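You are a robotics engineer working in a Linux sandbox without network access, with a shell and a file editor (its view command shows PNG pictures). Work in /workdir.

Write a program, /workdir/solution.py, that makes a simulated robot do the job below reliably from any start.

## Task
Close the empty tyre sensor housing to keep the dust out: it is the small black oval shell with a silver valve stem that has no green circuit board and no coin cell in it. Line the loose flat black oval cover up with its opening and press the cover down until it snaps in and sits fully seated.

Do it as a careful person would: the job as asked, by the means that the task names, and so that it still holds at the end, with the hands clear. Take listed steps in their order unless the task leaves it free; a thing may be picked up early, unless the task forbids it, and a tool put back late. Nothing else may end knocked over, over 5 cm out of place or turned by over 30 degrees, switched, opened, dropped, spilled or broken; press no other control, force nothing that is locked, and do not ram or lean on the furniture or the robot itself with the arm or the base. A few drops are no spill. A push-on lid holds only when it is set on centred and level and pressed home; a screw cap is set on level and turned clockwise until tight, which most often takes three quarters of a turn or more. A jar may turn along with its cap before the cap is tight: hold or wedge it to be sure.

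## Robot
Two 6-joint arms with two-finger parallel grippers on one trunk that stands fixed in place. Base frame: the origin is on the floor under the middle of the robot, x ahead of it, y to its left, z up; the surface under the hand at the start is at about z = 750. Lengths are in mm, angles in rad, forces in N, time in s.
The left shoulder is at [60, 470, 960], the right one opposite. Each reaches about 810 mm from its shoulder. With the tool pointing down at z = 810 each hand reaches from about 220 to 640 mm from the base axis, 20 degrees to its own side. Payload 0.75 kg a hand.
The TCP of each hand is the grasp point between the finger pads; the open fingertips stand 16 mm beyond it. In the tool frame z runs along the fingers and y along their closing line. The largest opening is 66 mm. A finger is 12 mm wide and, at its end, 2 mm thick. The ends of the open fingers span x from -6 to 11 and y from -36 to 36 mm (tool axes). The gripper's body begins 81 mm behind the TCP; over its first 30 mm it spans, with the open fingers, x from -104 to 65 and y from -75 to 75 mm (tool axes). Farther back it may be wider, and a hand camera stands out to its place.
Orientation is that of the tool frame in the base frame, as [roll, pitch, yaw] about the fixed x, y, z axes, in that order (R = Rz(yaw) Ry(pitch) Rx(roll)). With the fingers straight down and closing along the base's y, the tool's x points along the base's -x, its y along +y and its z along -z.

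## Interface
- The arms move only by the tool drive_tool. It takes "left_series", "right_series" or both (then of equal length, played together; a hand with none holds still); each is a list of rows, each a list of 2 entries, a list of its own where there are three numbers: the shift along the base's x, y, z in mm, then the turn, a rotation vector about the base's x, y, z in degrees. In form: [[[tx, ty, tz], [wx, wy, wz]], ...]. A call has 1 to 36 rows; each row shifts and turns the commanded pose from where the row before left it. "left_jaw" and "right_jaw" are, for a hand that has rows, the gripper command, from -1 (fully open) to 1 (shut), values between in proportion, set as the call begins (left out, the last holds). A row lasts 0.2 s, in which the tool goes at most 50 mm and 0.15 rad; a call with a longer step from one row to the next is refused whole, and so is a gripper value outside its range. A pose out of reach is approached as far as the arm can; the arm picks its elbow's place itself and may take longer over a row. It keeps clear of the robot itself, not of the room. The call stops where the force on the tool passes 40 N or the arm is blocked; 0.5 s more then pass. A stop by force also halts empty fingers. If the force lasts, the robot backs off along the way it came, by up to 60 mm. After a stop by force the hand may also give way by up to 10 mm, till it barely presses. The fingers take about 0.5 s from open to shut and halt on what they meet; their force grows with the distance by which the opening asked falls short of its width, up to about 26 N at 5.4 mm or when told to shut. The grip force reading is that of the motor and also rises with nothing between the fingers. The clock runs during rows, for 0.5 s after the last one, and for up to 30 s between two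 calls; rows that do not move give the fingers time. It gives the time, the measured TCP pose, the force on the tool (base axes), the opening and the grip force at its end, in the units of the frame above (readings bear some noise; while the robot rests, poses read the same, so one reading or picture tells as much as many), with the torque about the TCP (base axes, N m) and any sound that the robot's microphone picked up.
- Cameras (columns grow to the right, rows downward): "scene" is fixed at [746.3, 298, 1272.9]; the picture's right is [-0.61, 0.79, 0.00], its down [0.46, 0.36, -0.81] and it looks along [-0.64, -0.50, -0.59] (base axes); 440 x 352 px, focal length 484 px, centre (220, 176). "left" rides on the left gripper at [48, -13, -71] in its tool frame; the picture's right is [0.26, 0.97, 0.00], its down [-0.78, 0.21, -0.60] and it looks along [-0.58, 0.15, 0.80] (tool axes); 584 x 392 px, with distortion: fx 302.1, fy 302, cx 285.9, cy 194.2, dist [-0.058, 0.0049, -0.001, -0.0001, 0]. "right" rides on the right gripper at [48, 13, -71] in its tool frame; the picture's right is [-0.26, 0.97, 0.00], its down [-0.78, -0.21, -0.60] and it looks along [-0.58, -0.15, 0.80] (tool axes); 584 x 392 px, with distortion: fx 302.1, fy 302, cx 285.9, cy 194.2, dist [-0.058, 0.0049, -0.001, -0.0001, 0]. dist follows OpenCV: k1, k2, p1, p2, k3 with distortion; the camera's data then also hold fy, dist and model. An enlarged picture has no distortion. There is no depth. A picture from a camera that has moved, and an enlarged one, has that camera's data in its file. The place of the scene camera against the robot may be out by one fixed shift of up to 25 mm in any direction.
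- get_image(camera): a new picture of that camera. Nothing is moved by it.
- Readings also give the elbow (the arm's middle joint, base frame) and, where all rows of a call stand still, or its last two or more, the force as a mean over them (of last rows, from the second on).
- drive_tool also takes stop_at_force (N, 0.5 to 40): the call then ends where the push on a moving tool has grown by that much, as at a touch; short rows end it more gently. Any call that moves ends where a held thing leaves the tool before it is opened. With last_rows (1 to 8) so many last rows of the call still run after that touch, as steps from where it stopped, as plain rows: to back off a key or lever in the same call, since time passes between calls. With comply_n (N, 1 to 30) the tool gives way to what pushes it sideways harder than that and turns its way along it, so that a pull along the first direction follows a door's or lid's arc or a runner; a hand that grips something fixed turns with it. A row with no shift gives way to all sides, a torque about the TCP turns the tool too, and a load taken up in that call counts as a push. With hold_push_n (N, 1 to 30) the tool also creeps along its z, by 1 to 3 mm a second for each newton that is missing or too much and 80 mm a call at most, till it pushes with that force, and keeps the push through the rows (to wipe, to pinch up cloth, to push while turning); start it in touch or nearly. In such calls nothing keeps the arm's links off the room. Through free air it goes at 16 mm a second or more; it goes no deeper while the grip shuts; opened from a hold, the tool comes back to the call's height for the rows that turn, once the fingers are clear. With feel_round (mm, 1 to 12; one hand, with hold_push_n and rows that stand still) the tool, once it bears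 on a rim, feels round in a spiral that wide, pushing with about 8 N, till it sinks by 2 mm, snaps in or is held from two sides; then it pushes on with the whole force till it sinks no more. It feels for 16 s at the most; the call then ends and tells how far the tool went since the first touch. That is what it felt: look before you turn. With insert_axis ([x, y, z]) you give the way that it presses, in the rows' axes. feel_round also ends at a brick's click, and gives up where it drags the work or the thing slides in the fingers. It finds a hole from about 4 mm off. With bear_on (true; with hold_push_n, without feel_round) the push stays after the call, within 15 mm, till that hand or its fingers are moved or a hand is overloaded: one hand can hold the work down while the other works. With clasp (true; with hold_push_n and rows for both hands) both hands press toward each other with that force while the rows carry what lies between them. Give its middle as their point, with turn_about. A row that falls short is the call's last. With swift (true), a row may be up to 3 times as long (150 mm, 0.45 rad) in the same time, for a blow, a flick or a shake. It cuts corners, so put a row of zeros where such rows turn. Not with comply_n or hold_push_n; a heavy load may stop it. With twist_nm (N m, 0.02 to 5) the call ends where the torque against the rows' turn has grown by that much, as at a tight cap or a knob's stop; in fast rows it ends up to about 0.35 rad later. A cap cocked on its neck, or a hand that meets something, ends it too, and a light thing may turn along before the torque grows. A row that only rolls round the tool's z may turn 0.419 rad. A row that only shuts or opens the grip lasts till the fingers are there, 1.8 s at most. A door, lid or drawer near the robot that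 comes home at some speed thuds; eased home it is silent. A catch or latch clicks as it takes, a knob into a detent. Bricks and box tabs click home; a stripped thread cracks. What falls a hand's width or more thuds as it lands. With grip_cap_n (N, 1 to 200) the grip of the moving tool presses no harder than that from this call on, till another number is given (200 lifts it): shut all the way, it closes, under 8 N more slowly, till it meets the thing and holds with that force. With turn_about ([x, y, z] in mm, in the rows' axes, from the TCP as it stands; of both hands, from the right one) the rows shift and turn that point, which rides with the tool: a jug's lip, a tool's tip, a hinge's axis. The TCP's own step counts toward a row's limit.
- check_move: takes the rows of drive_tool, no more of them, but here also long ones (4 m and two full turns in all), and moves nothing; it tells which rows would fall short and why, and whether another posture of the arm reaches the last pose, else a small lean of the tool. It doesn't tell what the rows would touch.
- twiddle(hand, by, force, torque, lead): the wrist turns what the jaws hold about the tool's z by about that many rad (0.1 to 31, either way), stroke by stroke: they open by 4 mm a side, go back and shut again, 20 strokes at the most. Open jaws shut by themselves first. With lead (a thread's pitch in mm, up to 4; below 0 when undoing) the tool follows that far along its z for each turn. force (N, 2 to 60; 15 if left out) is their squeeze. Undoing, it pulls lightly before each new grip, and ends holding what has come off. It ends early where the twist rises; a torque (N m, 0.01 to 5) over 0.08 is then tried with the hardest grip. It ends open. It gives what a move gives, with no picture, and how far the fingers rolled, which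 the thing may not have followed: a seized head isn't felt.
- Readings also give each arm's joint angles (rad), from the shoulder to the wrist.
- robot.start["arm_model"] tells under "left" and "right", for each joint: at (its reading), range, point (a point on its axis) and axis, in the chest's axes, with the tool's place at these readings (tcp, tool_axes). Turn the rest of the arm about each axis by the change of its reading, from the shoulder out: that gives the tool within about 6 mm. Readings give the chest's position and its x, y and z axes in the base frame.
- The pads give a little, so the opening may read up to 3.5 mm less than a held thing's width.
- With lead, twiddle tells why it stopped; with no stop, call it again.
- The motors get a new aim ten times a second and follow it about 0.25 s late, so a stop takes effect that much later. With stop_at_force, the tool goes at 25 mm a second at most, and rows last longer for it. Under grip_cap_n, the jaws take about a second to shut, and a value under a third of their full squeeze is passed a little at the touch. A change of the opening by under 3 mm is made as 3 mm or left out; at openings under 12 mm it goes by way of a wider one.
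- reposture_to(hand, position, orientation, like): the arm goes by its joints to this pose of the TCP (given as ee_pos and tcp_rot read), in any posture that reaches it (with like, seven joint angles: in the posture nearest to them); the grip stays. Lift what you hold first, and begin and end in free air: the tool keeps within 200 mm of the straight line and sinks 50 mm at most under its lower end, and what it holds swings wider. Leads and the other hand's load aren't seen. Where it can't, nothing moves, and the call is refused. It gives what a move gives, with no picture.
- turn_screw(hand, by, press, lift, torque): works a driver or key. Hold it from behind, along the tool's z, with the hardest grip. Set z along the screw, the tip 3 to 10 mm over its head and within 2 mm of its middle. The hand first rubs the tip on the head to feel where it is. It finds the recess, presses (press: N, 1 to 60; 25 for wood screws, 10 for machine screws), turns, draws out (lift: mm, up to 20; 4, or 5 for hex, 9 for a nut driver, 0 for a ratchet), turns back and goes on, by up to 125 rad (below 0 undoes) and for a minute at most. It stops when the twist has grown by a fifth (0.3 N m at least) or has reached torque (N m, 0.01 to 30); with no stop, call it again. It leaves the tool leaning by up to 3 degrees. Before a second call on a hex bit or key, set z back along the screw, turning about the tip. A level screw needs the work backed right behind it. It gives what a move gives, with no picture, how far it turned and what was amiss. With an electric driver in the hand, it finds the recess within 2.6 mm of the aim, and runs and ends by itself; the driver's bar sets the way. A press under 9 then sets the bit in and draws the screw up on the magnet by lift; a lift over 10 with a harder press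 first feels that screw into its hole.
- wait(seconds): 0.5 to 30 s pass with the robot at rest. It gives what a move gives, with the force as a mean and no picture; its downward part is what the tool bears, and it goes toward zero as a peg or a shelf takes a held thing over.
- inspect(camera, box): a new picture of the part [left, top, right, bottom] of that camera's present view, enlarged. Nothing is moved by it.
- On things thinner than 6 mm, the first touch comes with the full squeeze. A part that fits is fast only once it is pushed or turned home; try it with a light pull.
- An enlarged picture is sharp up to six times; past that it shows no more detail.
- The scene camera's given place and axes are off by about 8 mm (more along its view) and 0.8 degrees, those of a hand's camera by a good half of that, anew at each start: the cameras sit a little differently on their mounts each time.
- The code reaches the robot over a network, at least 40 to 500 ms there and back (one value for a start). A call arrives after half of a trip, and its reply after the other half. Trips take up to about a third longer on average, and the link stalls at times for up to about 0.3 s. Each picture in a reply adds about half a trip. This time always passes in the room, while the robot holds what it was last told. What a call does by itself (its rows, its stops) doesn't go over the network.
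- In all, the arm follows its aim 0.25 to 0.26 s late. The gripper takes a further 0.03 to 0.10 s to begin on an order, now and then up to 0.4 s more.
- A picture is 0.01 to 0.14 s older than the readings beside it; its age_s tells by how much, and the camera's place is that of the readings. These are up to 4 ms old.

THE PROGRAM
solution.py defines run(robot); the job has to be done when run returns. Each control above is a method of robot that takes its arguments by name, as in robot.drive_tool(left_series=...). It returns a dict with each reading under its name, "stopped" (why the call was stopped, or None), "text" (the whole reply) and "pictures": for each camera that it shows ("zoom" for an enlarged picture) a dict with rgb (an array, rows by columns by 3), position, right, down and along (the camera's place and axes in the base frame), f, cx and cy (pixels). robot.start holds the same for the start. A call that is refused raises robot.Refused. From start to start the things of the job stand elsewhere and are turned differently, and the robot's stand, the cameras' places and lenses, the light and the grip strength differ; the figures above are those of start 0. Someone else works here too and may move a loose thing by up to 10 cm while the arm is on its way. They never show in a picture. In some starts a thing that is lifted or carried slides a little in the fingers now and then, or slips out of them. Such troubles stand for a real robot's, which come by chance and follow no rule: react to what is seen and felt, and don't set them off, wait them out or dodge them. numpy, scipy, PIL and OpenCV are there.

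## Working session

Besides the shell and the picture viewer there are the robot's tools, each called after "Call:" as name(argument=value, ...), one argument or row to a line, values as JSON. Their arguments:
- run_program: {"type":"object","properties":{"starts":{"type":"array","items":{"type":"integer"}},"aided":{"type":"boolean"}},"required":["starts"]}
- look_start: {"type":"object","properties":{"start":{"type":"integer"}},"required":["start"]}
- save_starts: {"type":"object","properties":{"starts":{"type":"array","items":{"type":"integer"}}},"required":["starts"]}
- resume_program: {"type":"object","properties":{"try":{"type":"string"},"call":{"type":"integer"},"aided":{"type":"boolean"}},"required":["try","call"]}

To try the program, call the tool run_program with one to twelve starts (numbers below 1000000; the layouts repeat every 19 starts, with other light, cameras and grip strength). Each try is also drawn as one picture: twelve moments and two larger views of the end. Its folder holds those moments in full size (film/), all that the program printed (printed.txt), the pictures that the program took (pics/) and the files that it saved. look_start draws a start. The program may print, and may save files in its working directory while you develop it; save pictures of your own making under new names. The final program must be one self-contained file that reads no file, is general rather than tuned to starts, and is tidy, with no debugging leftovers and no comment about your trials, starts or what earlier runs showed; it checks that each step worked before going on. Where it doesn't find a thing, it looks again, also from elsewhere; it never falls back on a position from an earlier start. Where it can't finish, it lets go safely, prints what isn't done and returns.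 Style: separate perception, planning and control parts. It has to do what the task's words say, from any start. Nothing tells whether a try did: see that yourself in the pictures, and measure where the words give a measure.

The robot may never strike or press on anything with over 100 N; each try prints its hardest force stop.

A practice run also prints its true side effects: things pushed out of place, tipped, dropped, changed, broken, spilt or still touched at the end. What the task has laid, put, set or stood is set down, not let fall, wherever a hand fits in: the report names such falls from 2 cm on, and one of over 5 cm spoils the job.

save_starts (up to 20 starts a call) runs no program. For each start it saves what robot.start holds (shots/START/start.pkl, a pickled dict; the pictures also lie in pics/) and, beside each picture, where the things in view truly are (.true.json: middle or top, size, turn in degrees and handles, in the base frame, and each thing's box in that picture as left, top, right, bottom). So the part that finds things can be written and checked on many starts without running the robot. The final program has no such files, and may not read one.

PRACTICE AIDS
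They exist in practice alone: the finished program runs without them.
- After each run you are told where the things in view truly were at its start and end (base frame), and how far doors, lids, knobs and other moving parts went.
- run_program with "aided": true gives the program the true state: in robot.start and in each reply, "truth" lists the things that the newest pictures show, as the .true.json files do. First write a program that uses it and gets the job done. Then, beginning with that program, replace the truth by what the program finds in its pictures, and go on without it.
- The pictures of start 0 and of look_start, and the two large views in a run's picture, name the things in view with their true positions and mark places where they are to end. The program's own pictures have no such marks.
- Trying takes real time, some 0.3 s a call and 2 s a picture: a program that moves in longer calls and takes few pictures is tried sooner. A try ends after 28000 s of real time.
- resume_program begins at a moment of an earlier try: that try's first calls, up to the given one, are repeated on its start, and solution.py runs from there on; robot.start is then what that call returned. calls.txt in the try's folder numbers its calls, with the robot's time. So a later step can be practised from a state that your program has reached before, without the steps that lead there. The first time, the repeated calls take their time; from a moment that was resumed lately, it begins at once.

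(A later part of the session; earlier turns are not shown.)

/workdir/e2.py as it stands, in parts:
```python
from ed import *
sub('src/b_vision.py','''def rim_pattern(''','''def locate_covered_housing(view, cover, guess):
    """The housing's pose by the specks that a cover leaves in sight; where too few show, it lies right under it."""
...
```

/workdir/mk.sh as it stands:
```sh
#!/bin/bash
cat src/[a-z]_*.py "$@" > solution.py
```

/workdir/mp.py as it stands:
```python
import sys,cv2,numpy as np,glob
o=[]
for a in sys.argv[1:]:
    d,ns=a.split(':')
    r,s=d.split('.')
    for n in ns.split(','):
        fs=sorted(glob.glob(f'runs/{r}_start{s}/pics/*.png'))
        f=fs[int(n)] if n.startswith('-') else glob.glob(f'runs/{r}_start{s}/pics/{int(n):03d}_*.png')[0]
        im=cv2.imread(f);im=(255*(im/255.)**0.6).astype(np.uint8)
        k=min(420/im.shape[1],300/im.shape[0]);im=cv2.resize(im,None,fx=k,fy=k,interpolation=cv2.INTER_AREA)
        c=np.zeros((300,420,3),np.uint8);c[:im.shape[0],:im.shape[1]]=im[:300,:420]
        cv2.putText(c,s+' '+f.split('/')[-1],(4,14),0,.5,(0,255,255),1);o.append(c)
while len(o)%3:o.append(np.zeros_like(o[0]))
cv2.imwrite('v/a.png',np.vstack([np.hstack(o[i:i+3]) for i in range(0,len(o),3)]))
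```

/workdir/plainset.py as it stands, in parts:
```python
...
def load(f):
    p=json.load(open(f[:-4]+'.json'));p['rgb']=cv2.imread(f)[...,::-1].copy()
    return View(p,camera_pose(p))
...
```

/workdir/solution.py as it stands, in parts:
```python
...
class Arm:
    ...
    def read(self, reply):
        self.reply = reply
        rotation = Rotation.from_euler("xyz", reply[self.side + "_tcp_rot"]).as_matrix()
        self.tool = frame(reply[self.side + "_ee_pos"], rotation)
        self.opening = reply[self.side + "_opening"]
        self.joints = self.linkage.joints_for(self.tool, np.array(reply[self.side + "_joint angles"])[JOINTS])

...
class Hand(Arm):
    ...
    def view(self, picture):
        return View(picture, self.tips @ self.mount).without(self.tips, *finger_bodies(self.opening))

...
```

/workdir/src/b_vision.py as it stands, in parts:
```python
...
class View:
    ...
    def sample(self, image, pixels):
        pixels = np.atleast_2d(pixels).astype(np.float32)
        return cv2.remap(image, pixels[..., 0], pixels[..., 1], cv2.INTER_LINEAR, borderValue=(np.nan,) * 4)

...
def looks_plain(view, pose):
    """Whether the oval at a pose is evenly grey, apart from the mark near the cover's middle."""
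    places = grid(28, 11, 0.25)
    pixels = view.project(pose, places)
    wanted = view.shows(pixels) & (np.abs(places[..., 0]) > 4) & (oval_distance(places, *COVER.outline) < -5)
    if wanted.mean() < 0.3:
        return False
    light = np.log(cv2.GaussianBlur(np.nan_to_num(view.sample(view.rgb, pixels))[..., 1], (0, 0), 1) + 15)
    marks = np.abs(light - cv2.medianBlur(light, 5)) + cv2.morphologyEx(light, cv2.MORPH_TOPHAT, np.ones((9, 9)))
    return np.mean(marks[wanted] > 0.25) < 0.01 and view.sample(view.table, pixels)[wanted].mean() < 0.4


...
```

View /workdir/v/a.png

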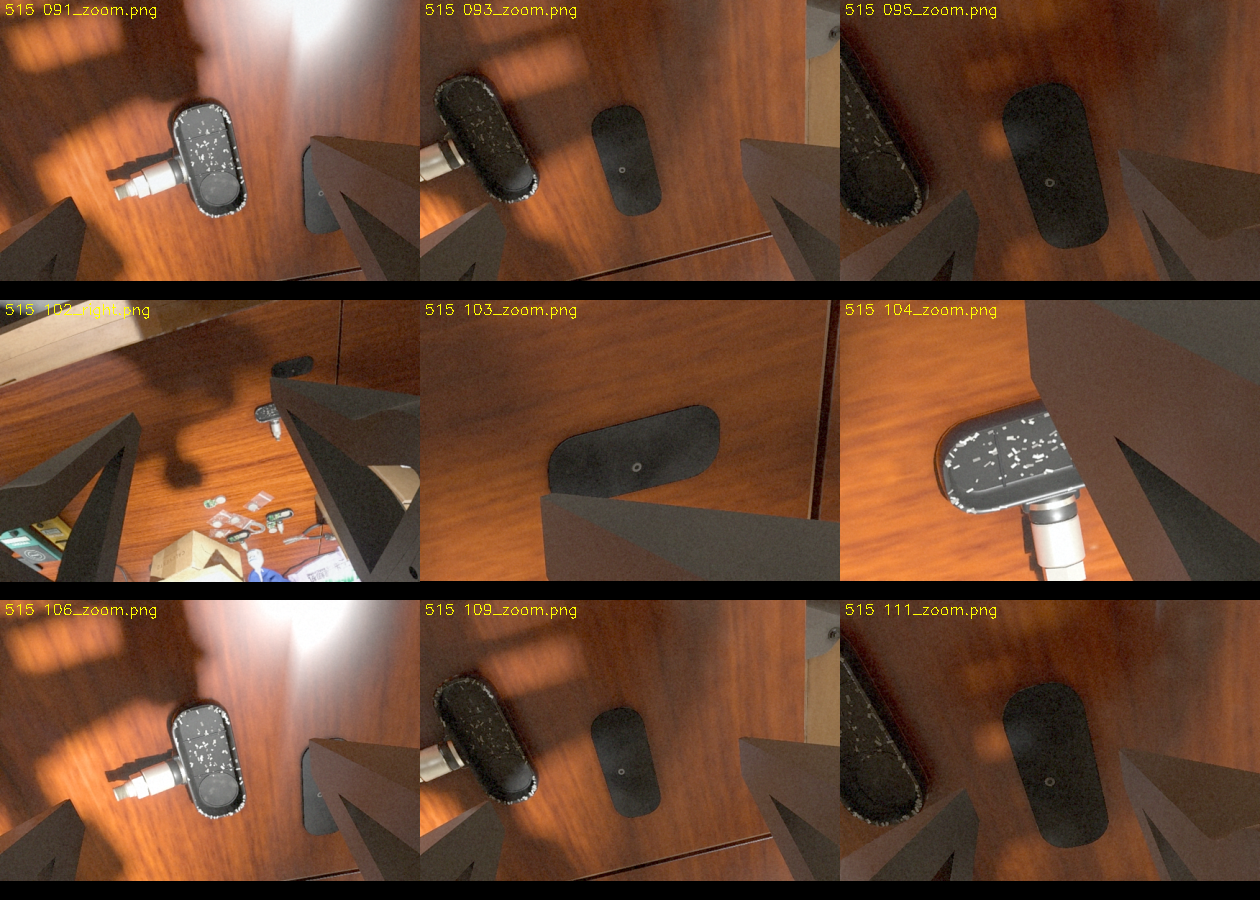

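```bash
cd /workdir && cat > plainev.py <<'E'
import pickle,cv2,numpy as np
res=pickle.load(open('plain.pkl','rb'))
def marks(raw,sig=1,off=15,ch=1):
    g=raw[...,1] if ch==1 else raw[...,1:].mean(-1)
    light=np.log(cv2.GaussianBlur(np.ascontiguousarray(g),(0,0),sig)+off)
    return np.abs(light-cv2.medianBlur(light,5))+cv2.morphologyEx(light,cv2.MORPH_TOPHAT,np.ones((9,9)))
res=[r for r in res if r[4].mean()>=.3 and (r[0]!='C' or r[2]>.85)]
K=np.array([r[0] for r in res])
for par in ((1,15,1),(1,15,2),(1,25,2),(1.5,15,2)):
    S=np.array([(np.percentile(m,99),np.median(m)) for m in (marks(r[3],*par)[r[4]] for r in res)])
    for name,s in (('p99',S[:,0]),('p99-1.5med',S[:,0]-1.5*S[:,1]),('p99-2med',S[:,0]-2*S[:,1])):
        print(par,name,'C top',np.round(np.sort(s[K=='C'])[::-1][[0,1,2,3,5,10,20,50]],2),'H low',np.round(np.sort(s[K!='C'])[[0,1,2,3,5,10,20,50]],2))
S=np.array([(np.percentile(m,99),np.median(m)) for m in (marks(r[3])[r[4]] for r in res)])
for i in np.argsort(-S[:,0]*(K=='C'))[:14]: print('C',res[i][1],'%.2f'%res[i][2],np.round(S[i],2),'lvl %.0f'%res[i][3][...,1][res[i][4]].mean())
for i in np.argsort(S[:,0]+9*(K=='C'))[:10]: print(K[i],res[i][1],np.round(S[i],2),'lvl %.0f'%res[i][3][...,1][res[i][4]].mean())
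E
python3 plainev.py
```

```text
(1, 15, 1) p99 C top [0.27 0.26 0.26 0.25 0.24 0.21 0.2  0.17] H low [0.33 0.35 0.37 0.4  0.49 0.53 0.61 0.69]
(1, 15, 1) p99-1.5med C top [0.16 0.16 0.16 0.15 0.15 0.14 0.13 0.11] H low [0.3  0.32 0.33 0.36 0.46 0.49 0.58 0.65]
(1, 15, 1) p99-2med C top [0.14 0.14 0.14 0.13 0.13 0.12 0.1  0.08] H low [0.29 0.31 0.31 0.35 0.43 0.48 0.55 0.64]
(1, 15, 2) p99 C top [0.26 0.26 0.25 0.25 0.24 0.22 0.2  0.17] H low [0.31 0.35 0.37 0.39 0.5  0.51 0.62 0.69]
(1, 15, 2) p99-1.5med C top [0.16 0.16 0.16 0.15 0.15 0.14 0.13 0.11] H low [0.28 0.32 0.33 0.35 0.47 0.48 0.56 0.65]
(1, 15, 2) p99-2med C top [0.14 0.14 0.13 0.13 0.13 0.11 0.1  0.09] H low [0.27 0.31 0.32 0.34 0.44 0.48 0.55 0.64]
(1, 25, 2) p99 C top [0.18 0.18 0.18 0.17 0.17 0.15 0.14 0.12] H low [0.25 0.28 0.28 0.31 0.34 0.43 0.47 0.55]
(1, 25, 2) p99-1.5med C top [0.11 0.11 0.1  0.1  0.1  0.1  0.09 0.07] H low [0.23 0.25 0.26 0.28 0.32 0.4  0.46 0.52]
(1, 25, 2) p99-2med C top [0.09 0.09 0.09 0.09 0.08 0.08 0.07 0.06] H low [0.23 0.24 0.25 0.27 0.31 0.39 0.45 0.51]
(1.5, 15, 2) p99 C top [0.18 0.17 0.16 0.16 0.15 0.14 0.12 0.1 ] H low [0.23 0.29 0.3  0.31 0.37 0.38 0.46 0.54]
(1.5, 15, 2) p99-1.5med C top [0.12 0.12 0.11 0.11 0.1  0.1  0.09 0.07] H low [0.21 0.27 0.28 0.29 0.35 0.38 0.43 0.51]
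(1.5, 15, 2) p99-2med C top [0.1  0.1  0.1  0.09 0.09 0.08 0.08 0.06] H low [0.21 0.27 0.27 0.29 0.34 0.37 0.43 0.5 ]
C runs/074_start515/pics/095_zoom.png 0.95 [0.27 0.08] lvl 6
C runs/074_start515/pics/077_zoom.png 0.99 [0.26 0.06] lvl 10
C runs/074_start515/pics/075_zoom.png 0.97 [0.26 0.07] lvl 10
C runs/074_start515/pics/081_zoom.png 0.98 [0.25 0.07] lvl 9
C runs/074_start515/pics/111_zoom.png 0.93 [0.25 0.07] lvl 8
C runs/074_start515/pics/113_zoom.png 0.96 [0.24 0.07] lvl 7
C runs/074_start515/pics/120_zoom.png 0.93 [0.24 0.07] lvl 6
C runs/074_start515/pics/117_zoom.png 0.92 [0.23 0.07] lvl 6
C runs/063_start302/pics/074_zoom.png 0.91 [0.23 0.06] lvl 9
C runs/074_start515/pics/093_zoom.png 0.99 [0.22 0.06] lvl 13
C runs/063_start300/pics/069_zoom.png 0.99 [0.21 0.04] lvl 13
C runs/072_start9/pics/067_zoom.png 0.99 [0.21 0.05] lvl 12
C runs/063_start302/pics/078_zoom.png 0.94 [0.21 0.07] lvl 7
C runs/072_start0/pics/116_zoom.png 0.97 [0.21 0.06] lvl 7
H runs/074_start523/pics/015_zoom.png [0.33 0.02] lvl 61
H runs/072_start13/pics/351_zoom.png [0.35 0.02] lvl 14
H runs/073_start506/pics/137_zoom.png [0.37 0.03] lvl 19
H runs/063_start305/pics/138_zoom.png [0.4  0.03] lvl 9
H runs/067_start144/pics/183_zoom.png [0.48 0.01] lvl 117
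H runs/063_start309/pics/012_zoom.png [0.49 0.01] lvl 31
H runs/067_start144/pics/091_zoom.png [0.49 0.01] lvl 117
HC runs/067_start144/pics/183_zoom.png [0.5  0.01] lvl 119
H runs/067_start144/pics/136_zoom.png [0.5  0.01] lvl 113
HC runs/067_start144/pics/091_zoom.png [0.51 0.01] lvl 119
```

```bash
cd /workdir && python3 - <<'E'
s=open('src/b_vision.py').read()
old='''    """Whether the oval at a pose is evenly grey, apart from the mark near the cover's middle."""'''
new='''    """Whether the oval at a pose is evenly grey, apart from the picture's grain and the mark near its middle."""'''
assert old in s; s=s.replace(old,new)
old='''    return np.mean(marks[wanted] > 0.25) < 0.01 and view.sample(view.table, pixels)[wanted].mean() < 0.4
'''
new='''    grain, strongest = np.percentile(marks[wanted], [50, 99])
    return strongest < 0.22 + 1.5 * grain and view.sample(view.table, pixels)[wanted].mean() < 0.4
'''
assert old in s; s=s.replace(old,new)
open('src/b_vision.py','w').write(s)
E
./mk.sh; awk 'length>120' solution.py; diff solution.py old/final_073.py; ls runs/073_start506/pics/*.png | xargs -n1 basename | tr '\n' ' ' | sed 's/.png//g' | cut -c1-700; sed -n 125,150p runs/073_start506/calls.txt | tr '\n' ';'
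```

```text
312c312
<     """Whether the oval at a pose is evenly grey, apart from the picture's grain and the mark near its middle."""
---
>     """Whether the oval at a pose is evenly grey, apart from the mark near the cover's middle."""
320,321c320
<     grain, strongest = np.percentile(marks[wanted], [50, 99])
<     return strongest < 0.22 + 1.5 * grain and view.sample(view.table, pixels)[wanted].mean() < 0.4
---
>     return np.mean(marks[wanted] > 0.25) < 0.01 and view.sample(view.table, pixels)[wanted].mean() < 0.4
000_left 000_right 000_scene 003_left 007_right 010_left 011_zoom 012_zoom 013_zoom 014_zoom 015_zoom 019_right 020_zoom 023_zoom 025_zoom 028_zoom 045_zoom 049_zoom 051_zoom 053_zoom 061_zoom 065_zoom 073_zoom 091_zoom 094_zoom 096_zoom 098_zoom 113_zoom 116_zoom 124_zoom 128_zoom 130_zoom 133_zoom 135_zoom 137_zoom 140_zoom 143_zoom 145_zoom 147_zoom 149_zoom 156_zoom 158_zoom 162_zoom 167_right 168_zoom 169_zoom 170_zoom 172_zoom 173_zoom 176_left 177_zoom 178_zoom 179_zoom 180_zoom 181_zoom 184_left 185_zoom 186_zoom 187_zoom 188_zoom 189_zoom 193_right 194_zoom 195_zoom 196_zoom 198_right 199_zoom 200_zoom 201_zoom 202_zoom 203_zoom 207_left 208_zoom 209_zoom 210_zoom 211_zoom 212_zoom 
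125 198.8 s drive_tool;126 200.4 s drive_tool;127 202.0 s drive_tool;128 203.5 s drive_tool;129 204.0 s inspect;130 205.8 s drive_tool;131 206.4 s inspect;132 208.0 s drive_tool;133 209.4 s drive_tool;134 209.8 s inspect;135 211.7 s drive_tool;136 213.0 s reposture_to;137 214.9 s drive_tool;138 217.7 s drive_tool;139 218.1 s get_image;140 218.9 s inspect;141 219.8 s inspect;142 220.6 s inspect;143 221.3 s inspect;144 222.2 s inspect;145 225.3 s drive_tool;146 228.1 s drive_tool;147 228.6 s get_image;148 229.4 s inspect;149 230.3 s inspect;150 231.2 s inspect;
```

```bash
cd /workdir && python3 mp.py 073.506:143,147,149,156,158,162
```

```text
(no output)
```

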